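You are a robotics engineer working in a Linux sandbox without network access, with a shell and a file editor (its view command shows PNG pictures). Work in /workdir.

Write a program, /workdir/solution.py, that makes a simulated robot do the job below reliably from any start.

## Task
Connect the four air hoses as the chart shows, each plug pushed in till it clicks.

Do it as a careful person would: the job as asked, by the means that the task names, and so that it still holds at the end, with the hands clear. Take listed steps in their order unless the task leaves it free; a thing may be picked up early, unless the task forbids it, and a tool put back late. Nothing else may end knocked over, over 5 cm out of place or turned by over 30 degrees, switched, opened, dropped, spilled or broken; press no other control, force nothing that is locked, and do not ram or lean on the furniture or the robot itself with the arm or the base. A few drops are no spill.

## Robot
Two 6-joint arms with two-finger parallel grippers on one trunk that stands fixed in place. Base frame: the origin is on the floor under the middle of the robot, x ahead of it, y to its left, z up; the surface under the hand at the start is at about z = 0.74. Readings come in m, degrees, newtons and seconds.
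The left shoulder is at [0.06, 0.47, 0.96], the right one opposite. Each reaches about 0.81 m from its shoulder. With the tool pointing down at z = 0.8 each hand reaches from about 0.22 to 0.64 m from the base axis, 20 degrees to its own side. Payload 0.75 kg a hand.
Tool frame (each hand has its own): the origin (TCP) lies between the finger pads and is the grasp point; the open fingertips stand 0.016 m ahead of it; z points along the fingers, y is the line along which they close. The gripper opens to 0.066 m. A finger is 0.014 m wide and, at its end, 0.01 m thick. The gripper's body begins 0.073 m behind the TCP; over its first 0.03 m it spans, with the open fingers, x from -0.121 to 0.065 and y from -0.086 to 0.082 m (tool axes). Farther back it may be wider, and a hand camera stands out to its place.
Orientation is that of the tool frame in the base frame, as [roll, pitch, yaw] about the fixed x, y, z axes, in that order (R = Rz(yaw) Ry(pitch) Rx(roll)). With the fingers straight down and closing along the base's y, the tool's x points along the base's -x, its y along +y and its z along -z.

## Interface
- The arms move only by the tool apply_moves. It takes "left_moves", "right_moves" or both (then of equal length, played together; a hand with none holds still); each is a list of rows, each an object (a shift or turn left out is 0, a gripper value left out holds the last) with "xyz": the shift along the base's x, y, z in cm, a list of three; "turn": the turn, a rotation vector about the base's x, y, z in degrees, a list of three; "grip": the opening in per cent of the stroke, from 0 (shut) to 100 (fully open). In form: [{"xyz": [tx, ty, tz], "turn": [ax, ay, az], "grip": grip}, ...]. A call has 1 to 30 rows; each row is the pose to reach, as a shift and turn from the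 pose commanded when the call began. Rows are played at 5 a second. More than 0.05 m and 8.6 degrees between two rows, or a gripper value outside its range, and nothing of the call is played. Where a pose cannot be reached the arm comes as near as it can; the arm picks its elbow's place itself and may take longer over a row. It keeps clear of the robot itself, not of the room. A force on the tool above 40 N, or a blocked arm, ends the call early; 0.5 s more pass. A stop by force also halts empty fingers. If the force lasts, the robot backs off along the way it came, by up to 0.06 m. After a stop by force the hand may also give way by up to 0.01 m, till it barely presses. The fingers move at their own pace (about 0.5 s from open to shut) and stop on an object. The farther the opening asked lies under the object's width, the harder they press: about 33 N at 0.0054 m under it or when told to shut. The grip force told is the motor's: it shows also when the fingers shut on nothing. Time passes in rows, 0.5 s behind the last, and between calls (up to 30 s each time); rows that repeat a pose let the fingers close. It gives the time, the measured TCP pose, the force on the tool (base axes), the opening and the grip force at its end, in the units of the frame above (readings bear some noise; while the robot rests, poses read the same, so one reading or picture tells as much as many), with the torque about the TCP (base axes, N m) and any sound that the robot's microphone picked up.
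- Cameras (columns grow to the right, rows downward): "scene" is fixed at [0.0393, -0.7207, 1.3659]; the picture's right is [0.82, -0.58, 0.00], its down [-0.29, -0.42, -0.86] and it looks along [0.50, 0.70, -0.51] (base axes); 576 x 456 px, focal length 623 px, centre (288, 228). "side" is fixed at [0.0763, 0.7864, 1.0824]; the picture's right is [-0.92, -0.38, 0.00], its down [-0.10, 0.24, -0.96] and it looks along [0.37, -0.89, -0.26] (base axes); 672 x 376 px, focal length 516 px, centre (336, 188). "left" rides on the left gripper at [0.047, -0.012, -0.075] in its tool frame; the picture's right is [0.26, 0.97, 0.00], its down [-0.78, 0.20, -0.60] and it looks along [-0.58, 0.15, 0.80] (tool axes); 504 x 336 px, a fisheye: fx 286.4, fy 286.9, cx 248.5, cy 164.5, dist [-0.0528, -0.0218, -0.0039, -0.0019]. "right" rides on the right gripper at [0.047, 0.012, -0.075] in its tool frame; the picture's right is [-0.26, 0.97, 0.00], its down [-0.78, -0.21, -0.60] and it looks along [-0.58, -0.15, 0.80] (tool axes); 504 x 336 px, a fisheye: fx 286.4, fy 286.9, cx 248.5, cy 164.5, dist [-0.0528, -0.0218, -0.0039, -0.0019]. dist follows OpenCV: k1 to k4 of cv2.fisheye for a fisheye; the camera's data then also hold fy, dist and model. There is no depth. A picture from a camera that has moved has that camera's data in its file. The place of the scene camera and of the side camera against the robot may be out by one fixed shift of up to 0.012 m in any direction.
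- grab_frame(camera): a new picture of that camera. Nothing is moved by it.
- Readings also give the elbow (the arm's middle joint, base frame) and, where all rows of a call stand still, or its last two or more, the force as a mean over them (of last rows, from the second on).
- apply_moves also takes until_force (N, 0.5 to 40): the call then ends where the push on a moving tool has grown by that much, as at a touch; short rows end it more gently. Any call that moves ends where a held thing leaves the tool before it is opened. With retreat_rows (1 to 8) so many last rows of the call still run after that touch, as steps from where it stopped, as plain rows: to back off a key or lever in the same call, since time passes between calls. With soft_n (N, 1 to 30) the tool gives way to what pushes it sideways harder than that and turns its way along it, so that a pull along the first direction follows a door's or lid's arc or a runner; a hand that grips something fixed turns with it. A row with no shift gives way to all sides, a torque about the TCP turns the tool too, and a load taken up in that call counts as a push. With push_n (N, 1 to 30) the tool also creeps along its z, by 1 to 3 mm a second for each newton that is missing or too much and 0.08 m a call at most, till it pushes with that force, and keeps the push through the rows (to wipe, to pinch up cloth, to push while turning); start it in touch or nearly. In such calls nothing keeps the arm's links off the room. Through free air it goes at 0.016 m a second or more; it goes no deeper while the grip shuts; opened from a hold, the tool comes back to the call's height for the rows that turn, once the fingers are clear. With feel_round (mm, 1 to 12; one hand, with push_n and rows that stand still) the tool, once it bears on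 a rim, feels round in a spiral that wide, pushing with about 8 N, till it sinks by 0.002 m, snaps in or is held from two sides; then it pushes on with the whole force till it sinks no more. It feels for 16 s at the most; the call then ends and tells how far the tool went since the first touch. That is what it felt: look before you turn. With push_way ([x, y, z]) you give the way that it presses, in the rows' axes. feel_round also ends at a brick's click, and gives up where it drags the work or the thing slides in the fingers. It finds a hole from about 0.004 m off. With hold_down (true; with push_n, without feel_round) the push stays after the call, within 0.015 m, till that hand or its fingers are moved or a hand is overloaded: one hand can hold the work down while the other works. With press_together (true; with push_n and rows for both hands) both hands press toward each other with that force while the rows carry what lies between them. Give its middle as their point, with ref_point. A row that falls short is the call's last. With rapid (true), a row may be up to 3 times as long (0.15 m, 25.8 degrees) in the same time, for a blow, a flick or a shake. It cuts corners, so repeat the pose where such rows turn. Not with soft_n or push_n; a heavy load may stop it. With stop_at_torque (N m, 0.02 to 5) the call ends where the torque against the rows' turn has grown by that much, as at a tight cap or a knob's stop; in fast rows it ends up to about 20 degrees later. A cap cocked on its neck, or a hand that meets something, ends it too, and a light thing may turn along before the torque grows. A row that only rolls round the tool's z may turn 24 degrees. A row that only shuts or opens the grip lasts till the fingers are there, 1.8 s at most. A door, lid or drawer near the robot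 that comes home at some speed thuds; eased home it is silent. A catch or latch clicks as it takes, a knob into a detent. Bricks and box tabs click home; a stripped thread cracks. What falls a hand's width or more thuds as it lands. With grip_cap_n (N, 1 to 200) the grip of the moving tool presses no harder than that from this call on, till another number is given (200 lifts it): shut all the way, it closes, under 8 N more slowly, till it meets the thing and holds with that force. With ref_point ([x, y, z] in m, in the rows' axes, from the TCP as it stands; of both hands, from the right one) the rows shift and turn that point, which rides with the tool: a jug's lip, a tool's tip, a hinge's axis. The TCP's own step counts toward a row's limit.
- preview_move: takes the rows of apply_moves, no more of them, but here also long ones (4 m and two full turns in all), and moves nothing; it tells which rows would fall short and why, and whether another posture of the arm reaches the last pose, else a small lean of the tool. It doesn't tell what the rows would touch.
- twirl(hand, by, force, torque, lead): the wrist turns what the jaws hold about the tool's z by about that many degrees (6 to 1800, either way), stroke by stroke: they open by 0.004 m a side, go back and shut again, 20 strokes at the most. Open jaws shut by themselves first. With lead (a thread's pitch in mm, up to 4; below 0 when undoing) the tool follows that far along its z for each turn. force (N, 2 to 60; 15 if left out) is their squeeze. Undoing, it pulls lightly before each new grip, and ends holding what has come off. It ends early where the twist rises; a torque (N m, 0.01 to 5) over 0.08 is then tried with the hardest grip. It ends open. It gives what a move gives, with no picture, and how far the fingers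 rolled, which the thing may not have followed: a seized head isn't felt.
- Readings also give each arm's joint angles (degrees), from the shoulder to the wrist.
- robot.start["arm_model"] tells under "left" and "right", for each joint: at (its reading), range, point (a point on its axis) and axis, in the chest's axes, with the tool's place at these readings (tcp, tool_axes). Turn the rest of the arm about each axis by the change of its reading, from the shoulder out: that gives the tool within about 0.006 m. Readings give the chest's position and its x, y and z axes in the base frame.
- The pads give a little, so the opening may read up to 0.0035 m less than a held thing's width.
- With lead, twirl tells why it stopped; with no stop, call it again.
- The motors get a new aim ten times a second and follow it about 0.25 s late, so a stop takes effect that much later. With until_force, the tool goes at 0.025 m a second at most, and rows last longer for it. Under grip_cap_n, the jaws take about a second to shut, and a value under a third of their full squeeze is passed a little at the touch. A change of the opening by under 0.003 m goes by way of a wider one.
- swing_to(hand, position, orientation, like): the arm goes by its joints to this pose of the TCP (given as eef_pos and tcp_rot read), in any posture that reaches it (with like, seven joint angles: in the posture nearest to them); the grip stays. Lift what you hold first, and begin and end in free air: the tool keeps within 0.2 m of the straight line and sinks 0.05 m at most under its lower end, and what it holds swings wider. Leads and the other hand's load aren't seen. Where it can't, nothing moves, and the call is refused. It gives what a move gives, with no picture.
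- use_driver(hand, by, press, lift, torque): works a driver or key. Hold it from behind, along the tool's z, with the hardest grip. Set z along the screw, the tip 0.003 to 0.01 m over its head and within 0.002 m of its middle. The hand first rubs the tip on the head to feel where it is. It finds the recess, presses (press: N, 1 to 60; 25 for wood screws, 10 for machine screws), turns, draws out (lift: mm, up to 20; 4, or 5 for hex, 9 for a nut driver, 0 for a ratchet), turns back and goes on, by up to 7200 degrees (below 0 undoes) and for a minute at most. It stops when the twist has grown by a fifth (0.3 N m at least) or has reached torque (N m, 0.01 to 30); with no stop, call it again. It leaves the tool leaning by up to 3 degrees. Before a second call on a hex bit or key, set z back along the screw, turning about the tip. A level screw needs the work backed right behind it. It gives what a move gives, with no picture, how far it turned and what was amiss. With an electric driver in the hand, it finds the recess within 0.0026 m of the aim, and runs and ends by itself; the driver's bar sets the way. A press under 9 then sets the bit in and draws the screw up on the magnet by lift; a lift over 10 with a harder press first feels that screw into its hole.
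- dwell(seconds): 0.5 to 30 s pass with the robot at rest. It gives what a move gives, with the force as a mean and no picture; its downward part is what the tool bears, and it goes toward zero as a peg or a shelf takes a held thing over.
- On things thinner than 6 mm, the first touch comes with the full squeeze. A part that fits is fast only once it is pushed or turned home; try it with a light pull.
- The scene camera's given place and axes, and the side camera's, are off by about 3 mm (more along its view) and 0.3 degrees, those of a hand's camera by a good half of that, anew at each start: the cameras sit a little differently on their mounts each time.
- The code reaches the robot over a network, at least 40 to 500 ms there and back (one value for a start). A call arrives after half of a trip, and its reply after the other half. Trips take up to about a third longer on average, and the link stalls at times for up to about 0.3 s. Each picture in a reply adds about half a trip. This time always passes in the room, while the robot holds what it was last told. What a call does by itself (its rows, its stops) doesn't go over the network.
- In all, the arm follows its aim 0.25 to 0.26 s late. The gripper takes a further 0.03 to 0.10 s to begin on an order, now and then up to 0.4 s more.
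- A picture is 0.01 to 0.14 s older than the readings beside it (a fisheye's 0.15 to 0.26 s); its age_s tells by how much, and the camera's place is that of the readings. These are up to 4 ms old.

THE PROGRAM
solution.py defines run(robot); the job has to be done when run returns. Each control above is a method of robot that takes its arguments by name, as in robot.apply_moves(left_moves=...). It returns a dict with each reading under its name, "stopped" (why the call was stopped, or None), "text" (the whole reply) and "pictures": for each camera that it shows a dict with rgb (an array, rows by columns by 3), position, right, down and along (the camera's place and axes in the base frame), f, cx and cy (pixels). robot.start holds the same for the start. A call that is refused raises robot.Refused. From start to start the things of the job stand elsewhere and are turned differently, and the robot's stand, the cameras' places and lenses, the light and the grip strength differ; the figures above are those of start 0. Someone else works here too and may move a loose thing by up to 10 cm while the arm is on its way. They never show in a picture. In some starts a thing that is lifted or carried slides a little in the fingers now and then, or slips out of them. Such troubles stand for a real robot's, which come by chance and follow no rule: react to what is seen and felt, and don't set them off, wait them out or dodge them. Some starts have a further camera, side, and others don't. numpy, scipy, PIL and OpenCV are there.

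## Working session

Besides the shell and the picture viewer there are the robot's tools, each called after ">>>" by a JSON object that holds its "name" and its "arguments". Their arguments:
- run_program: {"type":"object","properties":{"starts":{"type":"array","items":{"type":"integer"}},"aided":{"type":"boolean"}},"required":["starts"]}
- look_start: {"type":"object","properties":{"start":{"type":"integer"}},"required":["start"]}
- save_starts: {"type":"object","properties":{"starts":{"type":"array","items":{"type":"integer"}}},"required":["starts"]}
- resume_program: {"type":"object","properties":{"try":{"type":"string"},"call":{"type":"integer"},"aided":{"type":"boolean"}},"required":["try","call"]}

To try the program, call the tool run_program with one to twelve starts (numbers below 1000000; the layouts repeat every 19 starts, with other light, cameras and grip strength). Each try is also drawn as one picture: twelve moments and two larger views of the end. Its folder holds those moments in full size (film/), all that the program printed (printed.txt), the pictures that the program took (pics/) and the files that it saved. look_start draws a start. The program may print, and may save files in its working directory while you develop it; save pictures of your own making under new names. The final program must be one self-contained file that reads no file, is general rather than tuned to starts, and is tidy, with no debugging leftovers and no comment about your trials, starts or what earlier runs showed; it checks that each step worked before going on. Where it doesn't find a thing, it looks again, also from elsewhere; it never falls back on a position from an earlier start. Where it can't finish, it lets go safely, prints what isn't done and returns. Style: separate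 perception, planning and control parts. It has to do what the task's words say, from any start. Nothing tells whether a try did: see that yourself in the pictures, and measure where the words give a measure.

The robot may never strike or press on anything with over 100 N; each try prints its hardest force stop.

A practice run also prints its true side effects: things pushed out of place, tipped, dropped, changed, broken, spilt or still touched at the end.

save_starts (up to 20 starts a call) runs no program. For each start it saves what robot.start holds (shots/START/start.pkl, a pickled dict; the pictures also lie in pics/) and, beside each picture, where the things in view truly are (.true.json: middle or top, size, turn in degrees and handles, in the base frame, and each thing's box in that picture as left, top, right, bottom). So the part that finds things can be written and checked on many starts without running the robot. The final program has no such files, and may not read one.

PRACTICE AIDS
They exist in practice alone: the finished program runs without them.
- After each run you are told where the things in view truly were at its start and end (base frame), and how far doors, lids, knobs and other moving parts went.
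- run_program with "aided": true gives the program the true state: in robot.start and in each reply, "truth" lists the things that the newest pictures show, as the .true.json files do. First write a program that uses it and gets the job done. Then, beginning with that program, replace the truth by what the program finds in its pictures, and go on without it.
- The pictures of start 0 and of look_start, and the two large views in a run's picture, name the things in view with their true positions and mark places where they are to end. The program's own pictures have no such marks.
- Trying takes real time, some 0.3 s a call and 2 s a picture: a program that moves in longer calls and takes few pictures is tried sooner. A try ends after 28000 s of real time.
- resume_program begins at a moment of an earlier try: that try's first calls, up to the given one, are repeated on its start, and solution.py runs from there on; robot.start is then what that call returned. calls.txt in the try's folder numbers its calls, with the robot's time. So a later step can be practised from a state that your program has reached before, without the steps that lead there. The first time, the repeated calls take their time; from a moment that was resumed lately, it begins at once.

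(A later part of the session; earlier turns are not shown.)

View /workdir/v/a.png

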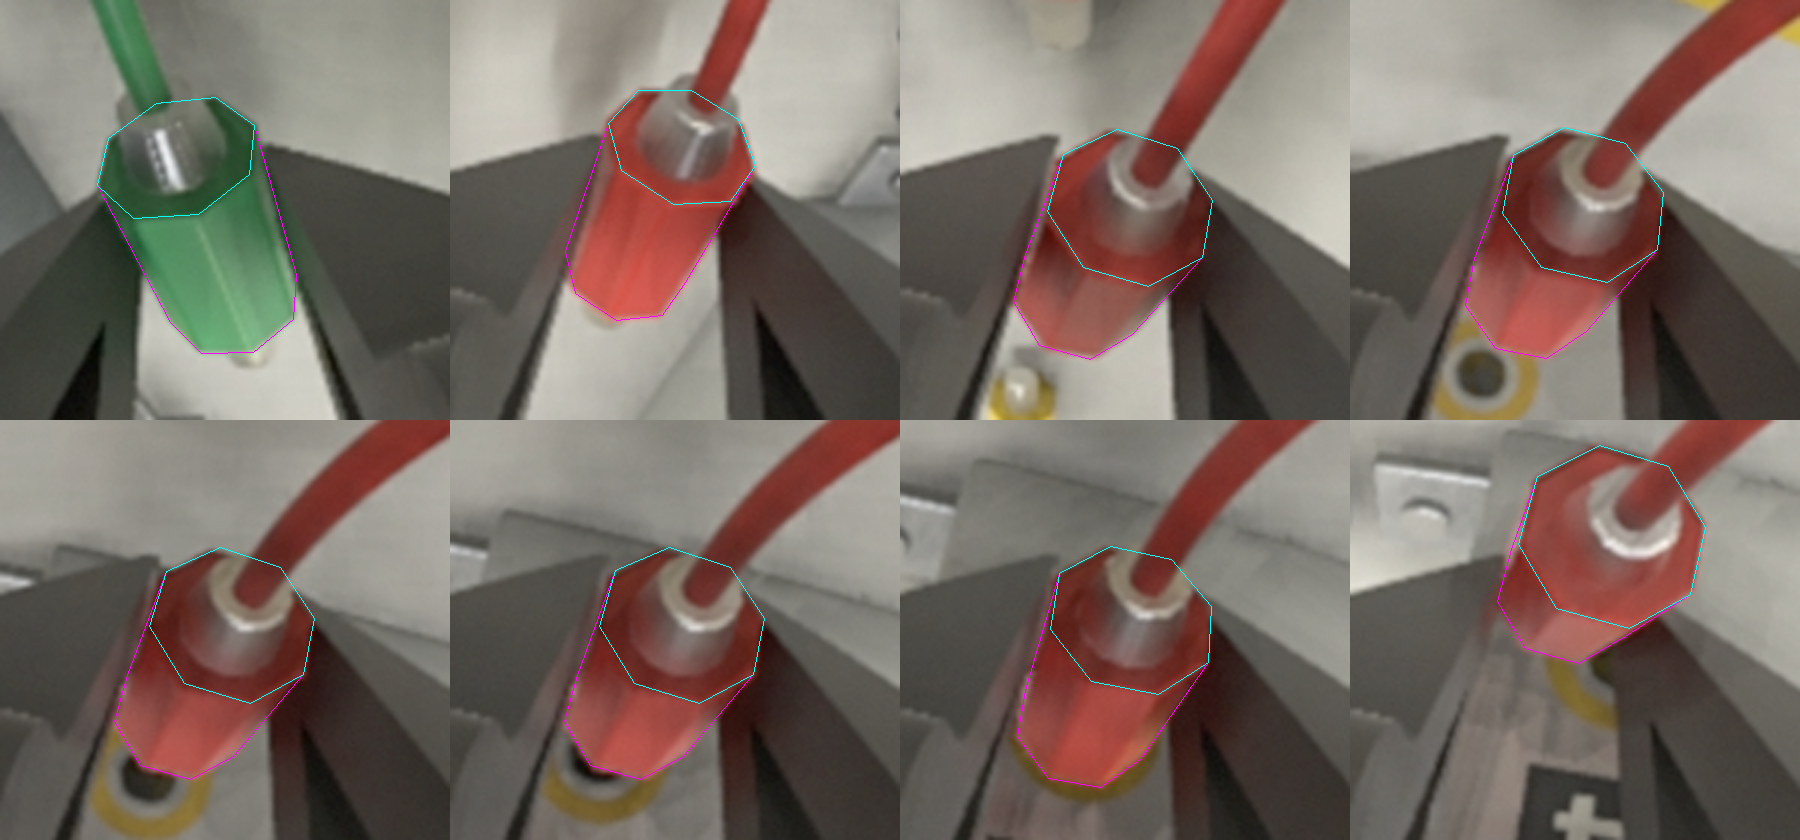

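```bash
cd /workdir && ls && ls src runs && cat build.sh && wc -l src/*.py && cat src/p0_geometry.py
```

```text
__pycache__
an1.py
an2.py
an3.py
an4.py
an5.py
an6.py
an7.py
an8.py
ba.pkl
base_exp.py
build.sh
cam.py
err.pkl
init.pkl
kin.py
mont.py
pics
runs
shots
solution.py
src
start0
t_cal.py
t_chartgeo.py
t_held.py
t_kin.py
t_kp.py
t_lack.py
t_plan.py
t_plug.py
v
runs:
002_start13
003_start1
003_start4
003_start7
004_start0
005_start4
006_start1
007_start1
008_start1
009_start12
009_start9

src:
dev.py
p0_geometry.py
p1_perception.py
p2_plugs.py
p4_planning.py
p5_control.py
p6_job.py
#!/bin/bash
cd /workdir/src
if [ "$1" = final ]; then cat p?_*.py > ../solution.py; else cat p?_*.py dev.py > ../solution.py; fi
python3 -m py_compile ../solution.py && wc -l ../solution.py
   47 src/dev.py
  200 src/p0_geometry.py
  345 src/p1_perception.py
  245 src/p2_plugs.py
  281 src/p4_planning.py
  294 src/p5_control.py
  106 src/p6_job.py
 1518 total
"""Connects four air hoses between a valve block and four devices, as the hose chart shows.

Geometry    frames, arm kinematics and the measures of plugs, fixture and gripper
Perception  finds fixture, chart and plugs in the hand cameras and calibrates the arms on the way
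Planning    chooses the next plug, the arm, the grasp and, where needed, a place to hand it over
Control     moves the soft arms precisely, picks, lays down and inserts plugs
Job         repeats look, plan and act until every plug is seen to be home

Lengths are in metres, angles in radians unless a name says otherwise, poses are 4 x 4 matrices.
"""
import functools
import itertools
from dataclasses import dataclass

import cv2
import numpy as np
from scipy.ndimage import map_coordinates
from scipy.optimize import linear_sum_assignment
from scipy.spatial.transform import Rotation

# ======================================================================================
# Geometry
# ======================================================================================

HANDS = ("left", "right")
SIDE = {"left": 1, "right": -1}
COLOURS = ("red", "yellow", "green", "blue")
X, Y, Z = np.eye(3)

TABLE_Z = 0.74

# Plug frame: origin in the middle of the eight-sided barrel, x toward the nipple.
BARREL_RADIUS = 0.008
BARREL_HALF = 0.014
PLUG_TIP = 0.028
PLUG_TAIL = -0.022
HOSE_LENGTH = 0.45

# Fixture frame: origin on the common face, in the middle of the row of ports; x points inward.
PORT_HEIGHT = 0.04
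PORT_Y = np.array([0.285, 0.172, 0.066, 0.022, -0.022, -0.066, -0.172, -0.285])
VALVE_PORTS = (2, 3, 4, 5)
DEVICE_PORTS = (0, 1, 6, 7)
RING_RADII = (0.0104, 0.00655, 0.0042)
NUMBER_PLATE = (0.00975, 0.0172, 0.0372)
NAME_PLATE = (0.0289, 0.0193, 0.0364)
FIXTURE_BOXES = np.array(
    [[(0.0, -0.088, -0.04), (0.045, 0.088, 0.04)], [(0.005, -0.082, 0.04), (0.04, 0.082, 0.07)]]
    + [[(0.0, y - 0.03, -0.04), (0.045, y + 0.03, 0.04)] for y in PORT_Y[list(DEVICE_PORTS)]]
    + [[(front, PORT_Y[port] - half, 0.04), (0.042, PORT_Y[port] + half, top)]
       for port, front, half, top in ((0, 0.002, 0.02, 0.082), (1, 0.008, 0.028, 0.108),
                                      (6, 0.002, 0.02, 0.082), (7, 0.01, 0.012, 0.087))])

# Tool frame: sections of a finger as (z, half width in x, thickness in y).
FINGER_SECTIONS = ((0.016, 0.006, 0.002), (-0.012, 0.014, 0.014), (-0.032, 0.022, 0.025),
                   (-0.05, 0.028, 0.029), (-0.073, 0.021, 0.029))
HAND_BOXES = np.array([[(-0.02, -0.08, -0.099), (0.02, 0.08, -0.073)],
                       [(-0.042, -0.021, -0.135), (0.01, 0.021, -0.099)],
                       [(-0.121, -0.021, -0.137), (-0.068, 0.021, -0.095)],
                       [(0.04, -0.035, -0.095), (0.065, 0.035, -0.072)],
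                       [(-0.04, -0.04, -0.22), (0.04, 0.04, -0.135)]])
FULL_OPENING = 0.066


def turn(axis, angle):
    return cv2.Rodrigues(np.asarray(axis, float) * angle)[0]


def frame(rotation=np.eye(3), position=(0, 0, 0)):
    pose = np.eye(4)
    pose[:3, :3], pose[:3, 3] = rotation, position
    return pose


def inverse(pose):
    return frame(pose[:3, :3].T, -pose[:3, :3].T @ pose[:3, 3])


def carry(pose, points):
    return np.asarray(points) @ pose[:3, :3].T + pose[:3, 3]


def moved(pose, shift):
    """The pose shifted along the axes that it is given in."""
    return frame(pose[:3, :3], pose[:3, 3] + shift)


def twisted(pose, twist):
    """The pose shifted and turned (rotation vector) along its own axes."""
    return pose @ frame(turn(twist[3:6], 1.0), twist[:3])


def twist_between(first, second):
    step = inverse(first) @ second
    return np.r_[step[:3, 3], Rotation.from_matrix(step[:3, :3]).as_rotvec()]


def distance(first, second):
    return np.linalg.norm(first[:3, 3] - second[:3, 3])


def heading(pose):
    return np.arctan2(pose[1, 0], pose[0, 0])


def unit(vectors):
    return vectors / np.linalg.norm(vectors, axis=-1, keepdims=True)


def nearest_rotation(matrix):
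    left, _, right = np.linalg.svd(matrix)
    return left @ right


def angle_about(axis, first, second):
    return np.arctan2(np.linalg.det([axis, first, second]),
                      first @ second - (axis @ first) * (axis @ second))


def tool_axes(yaw, lean, roll=0.0):
    """Fingers down, leaning toward the heading yaw, the hand rolled about that heading."""
    return turn(Z, yaw) @ turn(X, roll) @ turn(Y, -lean) @ np.diag([-1.0, 1.0, -1.0])


def lying_pose(x, y, yaw):
    """A plug that lies flat on the table."""
    return frame(turn(Z, yaw), (x, y, TABLE_Z + BARREL_RADIUS))


def port_pose(fixture, port, gap=0.0, roll=0.0):
    """A plug on a port's axis, its barrel this far from the face."""
    return fixture @ frame(turn(X, roll), (-BARREL_HALF - gap, PORT_Y[port], 0))


def prism(radius, start, end):
    """The corners of an eight-sided rod along x."""
    angles = np.pi / 8 + np.arange(8) * np.pi / 4
    ring = np.c_[np.zeros(8), np.cos(angles), np.sin(angles)] * radius / np.cos(np.pi / 8)
    return np.vstack([ring + start * X, ring + end * X])


BARREL = prism(BARREL_RADIUS, -BARREL_HALF, BARREL_HALF)
NIPPLE = prism(0.004, BARREL_HALF, PLUG_TIP)


def finger_sections(opening, side):
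    """The four corners of each cross-section of one finger, from the tip back."""
    return np.array([[(x * half, side * (opening / 2 + y * thick), z)
                      for x, y in ((1, 0), (1, 1), (-1, 1), (-1, 0))]
                     for z, half, thick in FINGER_SECTIONS])


class Chain:
    """Kinematics of a six-joint arm with a spherical wrist."""

    JOINTS = [0, 1, 3, 4, 5, 6]

    def __init__(self, model, chest):
        angles = np.radians(model["at"])[self.JOINTS]
        self.limits = np.radians(model["range"])[self.JOINTS]
        self.axes = unit(np.array(model["axis"])[self.JOINTS]) @ chest[:3, :3].T
        self.points = carry(chest, np.array(model["point"])[self.JOINTS])
        self.tool = chest @ frame(nearest_rotation(np.array(model["tool_axes"]).T), model["tcp"])
        self.ahead = turn(self.axes[0], -angles[0]) @ (self.points[4] - self.points[1])
        self.tool, self.axes, self.points = self.posture(-angles)
        self.wrist = carry(inverse(self.tool), self.points[4])

    def posture(self, angles):
        """The tool's pose, and each joint's axis and a point on it."""
        rotation, shift, axes, points = np.eye(3), np.zeros(3), [], []
        for axis, point, angle in zip(self.axes, self.points, angles):
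            axes.append(rotation @ axis)
            points.append(rotation @ point + shift)
            rotation = rotation @ turn(axis, angle)
            shift = points[-1] - rotation @ point
        return frame(rotation, shift) @ self.tool, np.array(axes), np.array(points)

    def forward(self, angles):
        return self.posture(angles)[0]

    def solve(self, pose):
        """Joint angles for a tool pose, elbow up and wrist bent down; stretched if out of reach."""
        axes, points = self.axes, self.points
        reach = carry(pose, self.wrist) - points[1]
        upper, fore = points[2] - points[1], points[4] - points[2]
        cosine = ((reach @ reach - upper @ upper - fore @ fore)
                  / (2 * np.linalg.norm(upper) * np.linalg.norm(fore)))
        elbow = np.arccos(np.clip(cosine, -1, 1)) - angle_about(axes[2], upper, fore)
        waist = angle_about(axes[0], self.ahead, reach)
        shoulder = angle_about(axes[1], upper + turn(axes[2], elbow) @ fore,
                               turn(axes[0], -waist) @ reach)
        arm = turn(axes[0], waist) @ turn(axes[1], shoulder) @ turn(axes[2], elbow)
        rest = arm.T @ pose[:3, :3] @ self.tool[:3, :3].T
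        bend = np.arccos(np.clip(axes[5] @ rest @ axes[5], -1, 1))
        forearm = angle_about(axes[3], turn(axes[4], bend) @ axes[5], rest @ axes[5])
        rest = (turn(axes[3], forearm) @ turn(axes[4], bend)).T @ rest
        spin = angle_about(axes[5], axes[4], rest @ axes[4])
        return np.array([waist, shoulder, elbow, forearm, bend, spin])
```

```bash
cd /workdir && cat src/p1_perception.py
```

```text
# ======================================================================================
# Perception
# ======================================================================================

def sample(image, pixels):
    return map_coordinates(image, [pixels[..., 1], pixels[..., 0]], order=1, mode="nearest")


def grown(mask, pixels):
    disc = cv2.getStructuringElement(cv2.MORPH_ELLIPSE, (2 * pixels + 1, 2 * pixels + 1))
    return cv2.dilate(mask.astype(np.uint8), disc) > 0


def fill_hull(image, pixels):
    hull = cv2.convexHull(np.round(pixels * 16).astype(np.int32))
    cv2.fillConvexPoly(image, hull, 1, shift=4)
    return image


class Picture:
    """A hand camera's picture, split into colour layers, with the camera's pose."""

    def __init__(self, data, camera, tool, opening):
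        self.camera, self.tool = camera, tool
        self.focal = np.array([data["f"], data.get("fy", data["f"])])
        self.centre = np.array([data["cx"], data["cy"]])
        self.distortion = np.r_[np.asarray(data["dist"])[::-1], 1.0]
        self.shape = data["rgb"].shape[:2]
        self._split_colours(data["rgb"].astype(np.float32))
        self.hidden = self._fingers(opening)

    def _split_colours(self, rgb):
        grey = rgb.mean(axis=2)
        bright = grey > 0.7 * np.percentile(grey, 90)
        rgb = cv2.GaussianBlur(rgb / np.median(rgb[bright], axis=0).astype(np.float32), (0, 0), 0.7)
        red, green, blue = np.moveaxis(rgb, 2, 0)
        self.layers = {"red": red - np.maximum(green, blue),
                       "yellow": np.minimum(red, green) - blue - np.abs(red - green) / 2,
                       "green": green - np.maximum(red, blue),
                       "blue": blue - red,
                       "brass": (red + green) / 2 - blue,
                       "light": rgb.mean(axis=2),
                       "dark": -rgb.mean(axis=2)}
        self.value = rgb.max(axis=2)
        purity = {"red": 0.33, "yellow": 0.3, "green": 0.2, "blue": 0.42}
        self.masks = {colour: self.layers[colour] > purity[colour] * (self.value + 0.08)
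                      for colour in COLOURS}
        self.traces = {colour: self.layers[colour] > 0.6 * purity[colour] * (self.value + 0.08)
                       for colour in COLOURS}

    def _fingers(self, opening):
        region = np.zeros(self.shape, np.uint8)
        for side in (-1, 1):
            sections = carry(self.tool, finger_sections(opening, side))
            steps = np.concatenate([np.linspace(a, b, 4) for a, b in zip(sections, sections[1:])])
            for pair in zip(steps, steps[1:]):
                fill_hull(region, self.project(np.vstack(pair)))
        dark = cv2.morphologyEx((self.value < 0.45).astype(np.uint8), cv2.MORPH_OPEN, np.ones((2, 2)))
        coloured = np.any(list(self.masks.values()), axis=0)
        return grown(grown(region, 14) & (dark > 0) & ~coloured, 2)

    def project(self, points):
        local = (np.asarray(points) - self.camera[:3, 3]) @ self.camera[:3, :3]
        radius = np.maximum(np.hypot(local[..., 0], local[..., 1]), 1e-9)
        angle = np.minimum(np.arctan2(radius, local[..., 2]), 1.35)
        scale = angle * np.polyval(self.distortion, angle ** 2) / radius
        return local[..., :2] * scale[..., None] * self.focal + self.centre

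    def rays(self, pixels):
        flat = (np.asarray(pixels) - self.centre) / self.focal
        radius = angle = np.maximum(np.linalg.norm(flat, axis=-1, keepdims=True), 1e-9)
        for _ in range(10):
            angle = np.minimum(radius / np.polyval(self.distortion, angle ** 2), 1.35)
        local = np.concatenate([flat / radius * np.sin(angle), np.cos(angle)], axis=-1)
        return local @ self.camera[:3, :3].T

    def on_level(self, pixels, height):
        """Where the pixels' rays meet a level plane; far away if they miss it."""
        rays = self.rays(pixels)
        return self.camera[:3, 3] + rays * (height - self.camera[2, 3]) / np.minimum(rays[..., 2:], -0.02)

    def range_to(self, points):
        return np.linalg.norm(np.asarray(points) - self.camera[:3, 3], axis=-1)

    def shows(self, pixels, border=4):
        """Which pixels lie in the picture and are not hidden."""
        size = np.array(self.shape[::-1])
        inside = np.all((pixels >= border) & (pixels <= size - 1 - border), axis=-1)
        cells = np.clip(np.round(pixels).astype(int), 0, size - 1)
        return inside & ~self.hidden[cells[..., 1], cells[..., 0]]

    def silhouette(self, points):
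        return fill_hull(np.zeros(self.shape, np.uint8), self.project(points)) > 0

    def flattened(self, image, points):
        """The image resampled on a grid of points."""
        pixels = self.project(points).astype(np.float32)
        return cv2.remap(image.astype(np.float32), pixels[..., 0], pixels[..., 1], cv2.INTER_LINEAR)


# --- fitting models to edges ----------------------------------------------------------

@dataclass
class Fit:
    pose: np.ndarray
    information: np.ndarray
    edges: int
    support: float


def find_edges(layer, pixels, normals, reach):
    """Offset along each normal and steepness of the nearest place where the layer falls off."""
    steps = np.arange(-reach - 1, reach + 1.01, 0.5)
    profile = sample(layer, pixels[:, None] + steps[None, :, None] * normals[:, None])
    fall, steps = profile[:, :-2] - profile[:, 2:], steps[1:-1]
    rows = np.arange(len(pixels))
    best = (fall * np.exp(-0.6 * (steps / reach) ** 2))[:, 1:-1].argmax(axis=1) + 1
    for _ in range(2):
        climb = np.sign(fall[rows, best + 1] - fall[rows, best - 1]).astype(int)
        higher = fall[rows, best + climb] > fall[rows, best]
        best = np.clip(best + climb * higher, 1, len(steps) - 2)
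    before, peak, after = (fall[rows, best + shift] for shift in (-1, 0, 1))
    offset = steps[best] + 0.25 * (before - after) / np.minimum(before - 2 * peak + after, -1e-6)
    return offset, peak * ((peak >= before) & (peak >= after))


def fit_outline(picture, outline, expected, spread, reaches, start=None, faintest=0.035):
    """The pose at which a model's outline meets the picture's edges.

    outline(pose) gives points in the model's frame, their outward normals in the picture and
    the layers that they show in. spread is the covariance of the twist from the expected pose.
    A seventh unknown takes up the swelling of outlines by blur.
    """
    prior = np.zeros((7, 7))
    prior[:6, :6], prior[6, 6] = np.linalg.inv(spread), 1 / 0.25 ** 2
    state = np.r_[np.zeros(6) if start is None else twist_between(expected, start), 0.0]
    for reach in reaches:
        points, normals, layers = outline(twisted(expected, state))
        pixels = picture.project(carry(twisted(expected, state), points))
        offsets, steepness = np.zeros((2, len(points)))
        for name in set(layers):
            rows = layers == name
            offsets[rows], steepness[rows] = find_edges(picture.layers[name], pixels[rows],
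                                                        normals[rows], reach)
        found = steepness > faintest
        if found.sum() < 8:
            return None
        points, normals = points[found], normals[found]
        targets = pixels[found] + offsets[found, None] * normals

        def misses(trial):
            seen = picture.project(carry(twisted(expected, trial), points))
            return ((seen - targets) * normals).sum(axis=1) + trial[6]

        slopes = np.array([misses(state + 1e-5 * step) - misses(state) for step in np.eye(7)]).T / 1e-5
        for _ in range(4):
            miss = misses(state)
            weights = 1 / (1 + (miss / (0.25 * reach)) ** 2) / max(0.6, 0.3 * reach) ** 2
            data = (slopes.T * weights) @ slopes
            state = state - np.linalg.solve(data + prior, slopes.T @ (weights * miss) + prior @ state)
    edges = int((np.abs(misses(state)) < 1).sum())
    information = data[:6, :6] - np.outer(data[6, :6], data[6, :6]) / (data[6, 6] + prior[6, 6])
    return Fit(twisted(expected, state), information, edges, edges / len(found))


# --- the fixture ----------------------------------------------------------------------

def face_edges():
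    """Points on the edges of the ports and plates: place, outward direction, layer and port."""
    angles = np.arange(20) * np.pi / 10
    circle = np.c_[np.zeros(20), np.cos(angles), np.sin(angles)]
    edges = []
    for port, centre in enumerate(np.outer(PORT_Y, Y)):
        for radius, sign, layer in zip(RING_RADII, (1, -1, 1), ("brass", "brass", "dark")):
            edges += [(centre + radius * way, sign * way, layer, port) for way in circle]
        (half, low, high), layer = (NAME_PLATE, "light") if port in DEVICE_PORTS else (NUMBER_PLATE, "dark")
        for y in np.linspace(-0.8 * half, 0.8 * half, 10):
            edges += [(centre + (0, y, low), -Z, layer, port), (centre + (0, y, high), Z, layer, port)]
        for z in np.linspace(low + 0.003, high - 0.003, 5):
            edges += [(centre + (0, -half, z), -Y, layer, port), (centre + (0, half, z), Y, layer, port)]
    return [np.array(column) for column in zip(*edges)]


FACE_EDGES = face_edges()


def fit_face(picture, expected, spread, taken, start=None):
    """The fixture's pose by the edges of its free ports and of its plates."""
    points, outward, layers, ports = FACE_EDGES
    usable = ~(np.isin(ports, list(taken)) & (points[:, 2] < 0.012))
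    hoses = grown(picture.masks["red"] | picture.masks["green"] | picture.masks["blue"], 2)

    def outline(pose):
        pixels = picture.project(carry(pose, points))
        along = picture.project(carry(pose, points + 0.001 * np.cross(outward, X))) - pixels
        out = picture.project(carry(pose, points + 0.001 * outward)) - pixels
        normals = unit(along[:, ::-1] * (1, -1) + 1e-9)
        scale = (normals * out).sum(axis=1)
        normals *= np.sign(scale)[:, None]
        keep = (usable & (np.abs(scale) > np.where(points[:, 2] < 0.012, 0.65, 0.4))
                & picture.shows(pixels + 2 * normals) & picture.shows(pixels - 2 * normals)
                & (sample(hoses.astype(np.float32), pixels) == 0))
        return points[keep], normals[keep], layers[keep]

    return fit_outline(picture, outline, expected, spread, (5, 3, 2, 2), start)


def find_rings(picture, near):
    """Pixels of brass rings, looked for on an upright plane through the point near."""
    ys, zs = np.meshgrid(np.arange(-0.55, 0.55, 0.001), np.arange(-0.08, 0.08, 0.001))
    grid = near + np.dstack([np.zeros_like(ys), ys, zs])
    brass = picture.flattened(picture.layers["brass"] / (picture.layers["light"] + 0.12), grid)
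    best = np.zeros_like(brass)
    for scale in (0.7, 0.85, 1.0, 1.2):
        half = int(14 * scale)
        radius = np.hypot(*np.mgrid[-half:half + 1, -half:half + 1]) / scale
        ring = cv2.GaussianBlur(((radius > 6) & (radius < 10)).astype(np.float32), (0, 0), 1.2)
        ring -= ring.mean()
        padded = cv2.copyMakeBorder(brass, half, half, half, half, cv2.BORDER_CONSTANT)
        contrast = cv2.matchTemplate(padded, ring, cv2.TM_CCORR) / (ring ** 2).sum()
        best = np.maximum(best, cv2.matchTemplate(padded, ring, cv2.TM_CCOEFF_NORMED) * (contrast > 0.12))
    peaks = (best == cv2.dilate(best, np.ones((15, 15)))) & (best > 0.62)
    return picture.project(grid[peaks])


def match_rings(picture, expected, spread, needed):
    """A rough pose of the fixture from the pattern of its rings, and how many rings agree."""
    rings = find_rings(picture, expected[:3, 3])
    prior = np.linalg.inv(spread)
    ports = np.outer(PORT_Y, Y)

    def seen(twist):
        return picture.project(carry(twisted(expected, twist), ports))

    def adjust(twist, port_rows, ring_rows):
        for _ in range(3):
            base = seen(twist)[port_rows]
            slopes = np.array([(seen(twist + 1e-5 * step)[port_rows] - base).ravel()
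                               for step in np.eye(6)]).T / 1e-5
            miss = (base - rings[ring_rows]).ravel()
            twist = twist - np.linalg.solve(slopes.T @ slopes + prior, slopes.T @ miss + prior @ twist)
        return twist

    best, best_score = None, -np.inf
    for port, ring in itertools.product(range(len(ports)), range(len(rings))):
        twist, port_rows = adjust(np.zeros(6), [port], [ring]), []
        if twist @ prior @ twist > 16:
            continue
        for allowance in (0.2, 0.15, 0.08, 0.0):
            gaps = np.linalg.norm(seen(twist)[:, None] - rings[None], axis=2)
            apart = np.linalg.norm(seen(twist) - rings[ring], axis=1)
            limit = 3 + allowance * apart * (apart < 80 if allowance == 0.2 else 1)
            port_rows = np.flatnonzero((gaps.min(axis=1) < limit)
                                       & (gaps.argmin(axis=0)[gaps.argmin(axis=1)] == np.arange(len(ports))))
            if len(port_rows):
                twist = adjust(twist, port_rows, gaps.argmin(axis=1)[port_rows])
        score = len(port_rows) - 0.1 * twist @ prior @ twist
        if len(port_rows) >= needed and score > best_score:
            best, best_score = twisted(expected, twist), score
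    return best


class Calibration:
    """The arms' joint offsets, the cameras' mounts and the fixture's place, from views of its face.

    The unknowns are, for each hand, six joint offsets and a twist of the camera, and then the
    fixture's x, y, height above its usual one, and yaw.
    """

    ARM_SPREAD = np.r_[np.radians([2, 2, 2, 3, 3, 3]), 0.0015, 0.0015, 0.002, np.radians([0.25] * 3)]
    FIXTURE_SPREAD = np.array([0.06, 0.12, 0.001, np.radians(3)])
    FIXTURE_GUESS = np.array([0.53, 0.0, 0.0, 0.0])
    VIEW_SPREAD = np.r_[[0.0004] * 3, np.radians([0.15] * 3)]

    def __init__(self, chains, mounts):
        self.chains, self.mounts = chains, mounts
        self.prior = np.diag(np.r_[self.ARM_SPREAD, self.ARM_SPREAD, self.FIXTURE_SPREAD] ** -2.0)
        self.values = np.zeros(28)
        self.covariance = np.linalg.inv(self.prior)
        self.views = []

    @staticmethod
    def _block(hand):
        return slice(12 * HANDS.index(hand), 12 * HANDS.index(hand) + 12)

    def offsets(self, hand):
        return self.values[self._block(hand)][:6]

    def mount(self, hand):
        return twisted(self.mounts[hand], self.values[self._block(hand)][6:])

    def tool(self, hand, joints):
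        """The true pose of the tool at these joint readings."""
        return self.chains[hand].forward(joints + self.offsets(hand))

    def joints(self, hand, pose):
        """The joint readings at which the tool truly has this pose."""
        return self.chains[hand].solve(pose) - self.offsets(hand)

    @property
    def fixture(self):
        x, y, lift, yaw = self.FIXTURE_GUESS + self.values[24:]
        return frame(turn(Z, yaw), (x, y, TABLE_Z + PORT_HEIGHT + lift))

    def count(self, hand):
        return sum(view[0] == hand for view in self.views)

    def _predict(self, hand, joints):
        """The fixture as the camera should see it, its slopes by the unknowns, and a view's noise."""
        tool, axes, points = self.chains[hand].posture(joints + self.offsets(hand))
        camera, fixture = tool @ self.mount(hand), self.fixture
        local = inverse(fixture)
        eye = local @ camera
        axes, points = axes @ local[:3, :3].T, carry(local, points)
        by_joints = np.c_[np.cross(points, axes), axes].T
        by_camera = np.block([[eye[:3, :3], np.cross(eye[:3, 3], eye[:3, :3].T).T],
                              [np.zeros((3, 3)), eye[:3, :3]]])
        slopes = np.zeros((6, 28))
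        slopes[:, self._block(hand)] = -np.c_[by_joints, by_camera]
        slopes[:3, 24:27], slopes[5, 27] = local[:3, :3], 1
        noise = by_camera @ np.diag(self.VIEW_SPREAD ** 2) @ by_camera.T
        return inverse(camera) @ fixture, slopes, noise

    def spread(self, hand, joints):
        """The covariance of the fixture's pose as seen from these joint readings."""
        _, slopes, noise = self._predict(hand, joints)
        return slopes @ self.covariance @ slopes.T + noise

    def add_view(self, hand, joints, seen, information):
        """Take in a fit of the fixture (pose in the camera's frame) and solve anew."""
        self.views.append((hand, joints, seen, information))
        for _ in range(3):
            normal, pull = self.prior.copy(), self.prior @ self.values
            for view_hand, view_joints, view_seen, view_information in self.views:
                predicted, slopes, noise = self._predict(view_hand, view_joints)
                miss = twist_between(view_seen, predicted)
                weight = view_information @ np.linalg.inv(np.eye(6) + noise @ view_information)
                if len(self.views) > 6:
                    weight = weight / (1 + miss @ weight @ miss / 40)
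                normal += slopes.T @ weight @ slopes
                pull += slopes.T @ weight @ miss
            self.values = self.values - np.linalg.solve(normal, pull)
        self.covariance = np.linalg.inv(normal)
```

```bash
cd /workdir && cat src/p2_plugs.py
```

```text
# --- plugs ----------------------------------------------------------------------------

@dataclass(eq=False)
class Plug:
    """A loose plug. lead is the evidence that its pose's x points at the nipple."""
    colour: str
    pose: np.ndarray
    lead: float
    seen_from: float


def reversed_pose(pose):
    return pose @ frame(turn(Z, np.pi))


def near_metal(picture, pose):
    """Corners round the nipple or ferrule, whichever is on the camera's side of the barrel."""
    end = np.sign(carry(inverse(pose), picture.camera[:3, 3])[0])
    return carry(pose, prism(0.0048, end * BARREL_HALF, end * 0.03))


def barrel_outline(picture, colour, visible):
    """The outline of a barrel, for fit_outline; visible(points, pixels) tells what may be used."""
    def outline(pose):
        corners = picture.project(carry(pose, BARREL))
        hull = cv2.convexHull(corners.astype(np.float32), returnPoints=False).ravel()
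        points, normals = [], []
        for first, second in zip(hull, np.roll(hull, -1)):
            edge = corners[second] - corners[first]
            count = int(np.linalg.norm(edge) / 2.2 + 0.3)
            normal = unit(edge[::-1] * (1, -1))
            normal *= np.sign(normal @ (corners[first] - corners.mean(axis=0)))
            for share in (np.arange(count) + 0.75) / (count + 0.5):
                points.append(BARREL[first] + share * (BARREL[second] - BARREL[first]))
                normals.append(normal)
        points, normals = np.reshape(points, (-1, 3)), np.reshape(normals, (-1, 2))
        pixels = picture.project(carry(pose, points))
        metal = picture.silhouette(near_metal(picture, pose))
        keep = visible(carry(pose, points), pixels + 1.5 * normals) & (sample(metal * 1.0, pixels) < 0.5)
        return points[keep], normals[keep], np.full(keep.sum(), colour)
    return outline


def match_barrel(picture, evidence, poses, leeway):
    """Of barrels that share a middle, the one that best covers the evidence, shifted by up to
    leeway pixels: its pose, the pixel of its middle and the share that it covers."""
    middle = picture.project(poses[0][:3, 3])
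    outlines = [picture.project(carry(pose, BARREL)) - middle for pose in poses]
    rim = max(2, round(picture.focal[0] * 0.003 / picture.range_to(poses[0][:3, 3])))
    half = int(np.abs(outlines).max()) + rim + 1
    size = 2 * (half + leeway) + 1
    shift = np.float32([[1, 0, half + leeway - middle[0]], [0, 1, half + leeway - middle[1]]])
    patch = cv2.warpAffine(evidence, shift, (size, size))
    best = (None, None, -np.inf)
    for pose, outline in zip(poses, outlines):
        inside = fill_hull(np.zeros((2 * half + 1,) * 2, np.uint8), outline + half) > 0
        metal = fill_hull(np.zeros((2 * half + 1,) * 2, np.uint8),
                          picture.project(near_metal(picture, pose)) - middle + half) > 0
        template = ((1.5 * inside - 0.5 * grown(inside, rim)) * ~(metal & inside)).astype(np.float32)
        scores = cv2.matchTemplate(patch, template, cv2.TM_CCORR)
        _, score, _, place = cv2.minMaxLoc(scores)
        if score > best[2]:
            best, area = (pose, middle + np.array(place) - leeway, score), (template > 0).sum()
    return best[0], best[1], best[2] / area


def colour_evidence(picture, colour):
    """1 where the colour shows, -1 where it doesn't, 0 where that can't be told."""
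    return np.where(picture.masks[colour], 1, np.where(picture.hidden, 0, -1)).astype(np.float32)


def hose_lead(picture, colour, pose):
    """From -1 to 1: how much more hose shows behind the barrel than ahead of it."""
    barrel = picture.silhouette(carry(pose, BARREL))
    level = np.percentile(picture.layers[colour][barrel], 60)
    covered = grown(barrel, 2) * 1.0
    along, across = np.meshgrid(np.linspace(0.025, 0.042, 8), np.linspace(-1, 1, 9), indexing="ij")
    shares = []
    for end in (-1, 1):
        stub = np.dstack([end * along, across * (0.002 + 0.3 * (along - 0.025)), -0.15 * (along - 0.025)])
        pixels = picture.project(carry(pose, stub))
        seen = (picture.shows(pixels, 1) & (sample(covered, pixels) == 0)).all(axis=1)
        strength = np.clip((sample(picture.layers[colour], pixels).max(axis=1) / level - 0.12) / 0.25, 0, 1)
        shares.append(np.where(seen, strength, 0.5).mean())
    return shares[0] - shares[1]


LYING_SPREAD = np.diag(np.r_[0.006, 0.006, 0.0012, 1e-4, np.radians([3, 15])] ** 2)


def find_lying_plugs(picture, colour, allowed):
    """The plugs of one colour that lie on the table, among the allowed pixels."""
    level = TABLE_Z + BARREL_RADIUS
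    evidence = colour_evidence(picture, colour)
    thickness = cv2.distanceTransform((picture.masks[colour] & allowed).astype(np.uint8), cv2.DIST_L2, 5)
    pixels = np.argwhere(thickness > 2.1)[:, ::-1]
    places = picture.on_level(pixels, level)
    radii = picture.focal[0] * BARREL_RADIUS / picture.range_to(places)
    fullness = thickness[pixels[:, 1], pixels[:, 0]] / radii
    plugs = []
    for _ in range(8):
        if not len(pixels) or fullness.max() < 0.47:
            break
        peak = np.minimum(fullness, 1.1).argmax()
        poses = [lying_pose(*places[peak, :2], yaw) for yaw in np.radians(np.arange(0, 180, 10))]
        pose, middle, covered = match_barrel(picture, evidence, poses, int(1.5 * radii[peak]))
        pose = frame(pose[:3, :3], picture.on_level(middle, level))
        outline = barrel_outline(picture, colour, lambda points, at: picture.shows(at, 2))
        reaches = (max(3, round(radii[peak] / 4)), 3, 2, 2)
        fit = fit_outline(picture, outline, pose, LYING_SPREAD, reaches) if covered > 0.55 else None
        used = grown(picture.silhouette(carry(pose, BARREL)), 2)
        fullness[used[pixels[:, 1], pixels[:, 0]]] = fullness[peak] = 0
        if fit and fit.support > 0.6 and fit.edges > 2.0 * radii[peak]:
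            evidence[used] = 0
            lead = hose_lead(picture, colour, fit.pose)
            plugs.append(Plug(colour, fit.pose if lead >= 0 else reversed_pose(fit.pose), abs(lead),
                              picture.range_to(fit.pose[:3, 3])))
    return plugs


HELD_SPREAD = np.diag(np.r_[0.003, 0.0015, 0.003, np.radians([4, 8, 1.5])] ** 2)


@dataclass
class Hold:
    """A plug's pose in the tool's frame; exact if its outline could be measured."""
    pose: np.ndarray
    exact: bool


def find_held_plug(picture, colour, expected, opening):
    """How the plug sits between the fingers, or None if it isn't there."""
    eye = carry(inverse(picture.tool), picture.camera[:3, 3])

    def visible(points, pixels):
        sight = carry(inverse(picture.tool), points) - eye
        share = (np.sign(eye[1]) * (opening / 2 - 0.001) - eye[1]) / (sight[:, 1] + 1e-9)
        x, _, z = (eye + share[:, None] * sight).T
        behind_finger = (share > 0) & (z < 0.0175) & (np.abs(x) < 0.0075 + 0.3 * (0.016 - z))
        return ~behind_finger & np.all((pixels > 2) & (pixels < np.array(picture.shape[::-1]) - 3), axis=1)

    poses = [picture.tool @ frame(turn(Y, pitch) @ expected[:3, :3], expected[:3, 3])
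             for pitch in np.radians(np.arange(-40, 41, 8))]
    pose, middle, covered = match_barrel(picture, colour_evidence(picture, colour), poses, 35)
    if covered < 0.4:
        return None
    pose = frame(pose[:3, :3], picture.camera[:3, 3] + picture.rays(middle) * picture.range_to(pose[:3, 3]))
    level = np.median(picture.layers[colour][picture.silhouette(carry(pose, BARREL))])
    outline = barrel_outline(picture, colour, visible)
    fits = [fit_outline(picture, outline, pose @ frame(turn(X, roll)), HELD_SPREAD, (7, 5, 3, 2, 2),
                        faintest=0.1 * level) for roll in np.radians([0, 15, -15])]
    fit = max(filter(None, fits), key=lambda fit: fit.support, default=None)
    exact = fit is not None and fit.support > 0.5
    return Hold(inverse(picture.tool) @ (fit.pose if exact else pose), exact)


class Bench:
    """What is known of the table: the loose plugs, the plugs that are home and where hoses lie."""

    CELL = 0.002
    CORNER = np.array([0.16, -0.6])

    def __init__(self):
        self.loose = []
        self.home = {}
        self.fresh = set()
        cells = np.dstack(np.mgrid[:250, :600])
        self.grid = np.dstack([self.CORNER + self.CELL * cells, np.full(cells.shape[:2], TABLE_Z + 0.003)])
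        self.hoses = {colour: np.zeros(cells.shape[:2], bool) for colour in COLOURS}

    def wanted(self, colour):
        return 2 - list(self.home.values()).count(colour)

    def accounted_for(self):
        """Whether every plug that isn't home has been seen since the last thing was moved."""
        return all(sum(plug.colour == colour and plug in self.fresh for plug in self.loose)
                   >= self.wanted(colour) for colour in COLOURS)

    def _standing_things(self, picture, fixture):
        """The pixels where the fixture, a plug that is home or what lies beyond them shows."""
        covered = np.zeros(picture.shape, np.uint8)
        for low, high in FIXTURE_BOXES:
            corners = np.array(list(itertools.product(*zip(low, high))))
            fill_hull(covered, picture.project(carry(fixture, corners)))
        for port in self.home:
            fill_hull(covered, picture.project(carry(port_pose(fixture, port), 1.15 * BARREL)))
        pixels = np.dstack(np.mgrid[:picture.shape[0]:4, :picture.shape[1]:4][::-1])
        places = picture.on_level(pixels, TABLE_Z)
        beyond = (carry(inverse(fixture), places)[..., 0] > 0.05) | (picture.range_to(places) > 0.6)
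        beyond = cv2.resize(beyond.astype(np.uint8), picture.shape[::-1], interpolation=cv2.INTER_NEAREST)
        return (covered | beyond) > 0

    def update(self, picture, fixture):
        """Take in what a picture shows of the table; returns the plugs in it."""
        covered = self._standing_things(picture, fixture)
        found = [plug for colour in COLOURS if self.wanted(colour)
                 for plug in find_lying_plugs(picture, colour, ~covered)]
        for plug in found:
            covered |= grown(picture.silhouette(carry(plug.pose, BARREL)), 3)
        self._update_hoses(picture, covered)
        found = [self._merge(plug) for plug in found]
        self.fresh.update(found)
        self.loose = [plug for plug in self.loose if plug in found or not self._gone(picture, plug)]
        for colour in COLOURS:
            plugs = sorted((plug for plug in self.loose if plug.colour == colour),
                           key=lambda plug: (plug not in self.fresh, plug.seen_from))
            self.loose = [plug for plug in self.loose if plug not in plugs[self.wanted(colour):]]
        return [plug for plug in found if plug in self.loose]

    def _merge(self, sighting):
        for plug in self.loose:
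            if plug.colour == sighting.colour and distance(plug.pose, sighting.pose) < 0.013:
                alike = plug.pose[:3, 0] @ sighting.pose[:3, 0]
                lead = sighting.lead + (np.sign(alike) * min(plug.lead, 1.5) if abs(alike) > 0.8 else 0)
                if plug in self.fresh and plug.seen_from < 0.7 * sighting.seen_from and alike * lead > 0:
                    plug.lead = abs(lead)
                else:
                    plug.pose = sighting.pose if lead >= 0 else reversed_pose(sighting.pose)
                    plug.lead, plug.seen_from = abs(lead), sighting.seen_from
                return plug
        self.loose.append(sighting)
        return sighting

    @staticmethod
    def _gone(picture, plug):
        """Whether the picture shows the plug's place, and too little of its colour there."""
        corners = carry(plug.pose, BARREL)
        if picture.range_to(plug.pose[:3, 3]) > 0.5 or not picture.shows(picture.project(corners)).all():
            return False
        return picture.masks[plug.colour][picture.silhouette(corners)].mean() < 0.3

    def _update_hoses(self, picture, covered):
        pixels = picture.project(self.grid)
        steep = picture.range_to(self.grid) < min(0.5, 2.4 * (picture.camera[2, 3] - TABLE_Z))
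        seen = steep & picture.shows(pixels) & (picture.flattened(covered, self.grid) == 0)
        for colour in COLOURS:
            self.hoses[colour][seen] = picture.flattened(picture.traces[colour], self.grid)[seen] > 0.5

    def clutter(self, points, colours=COLOURS):
        """The share of these places on the table where a hose of these colours lies."""
        cells = np.round((points[:, :2] - self.CORNER) / self.CELL).astype(int)
        rows, columns = np.clip(cells, 0, np.array(self.grid.shape[:2]) - 1).T
        return np.any([self.hoses[colour][rows, columns] for colour in colours], axis=0).mean()
```

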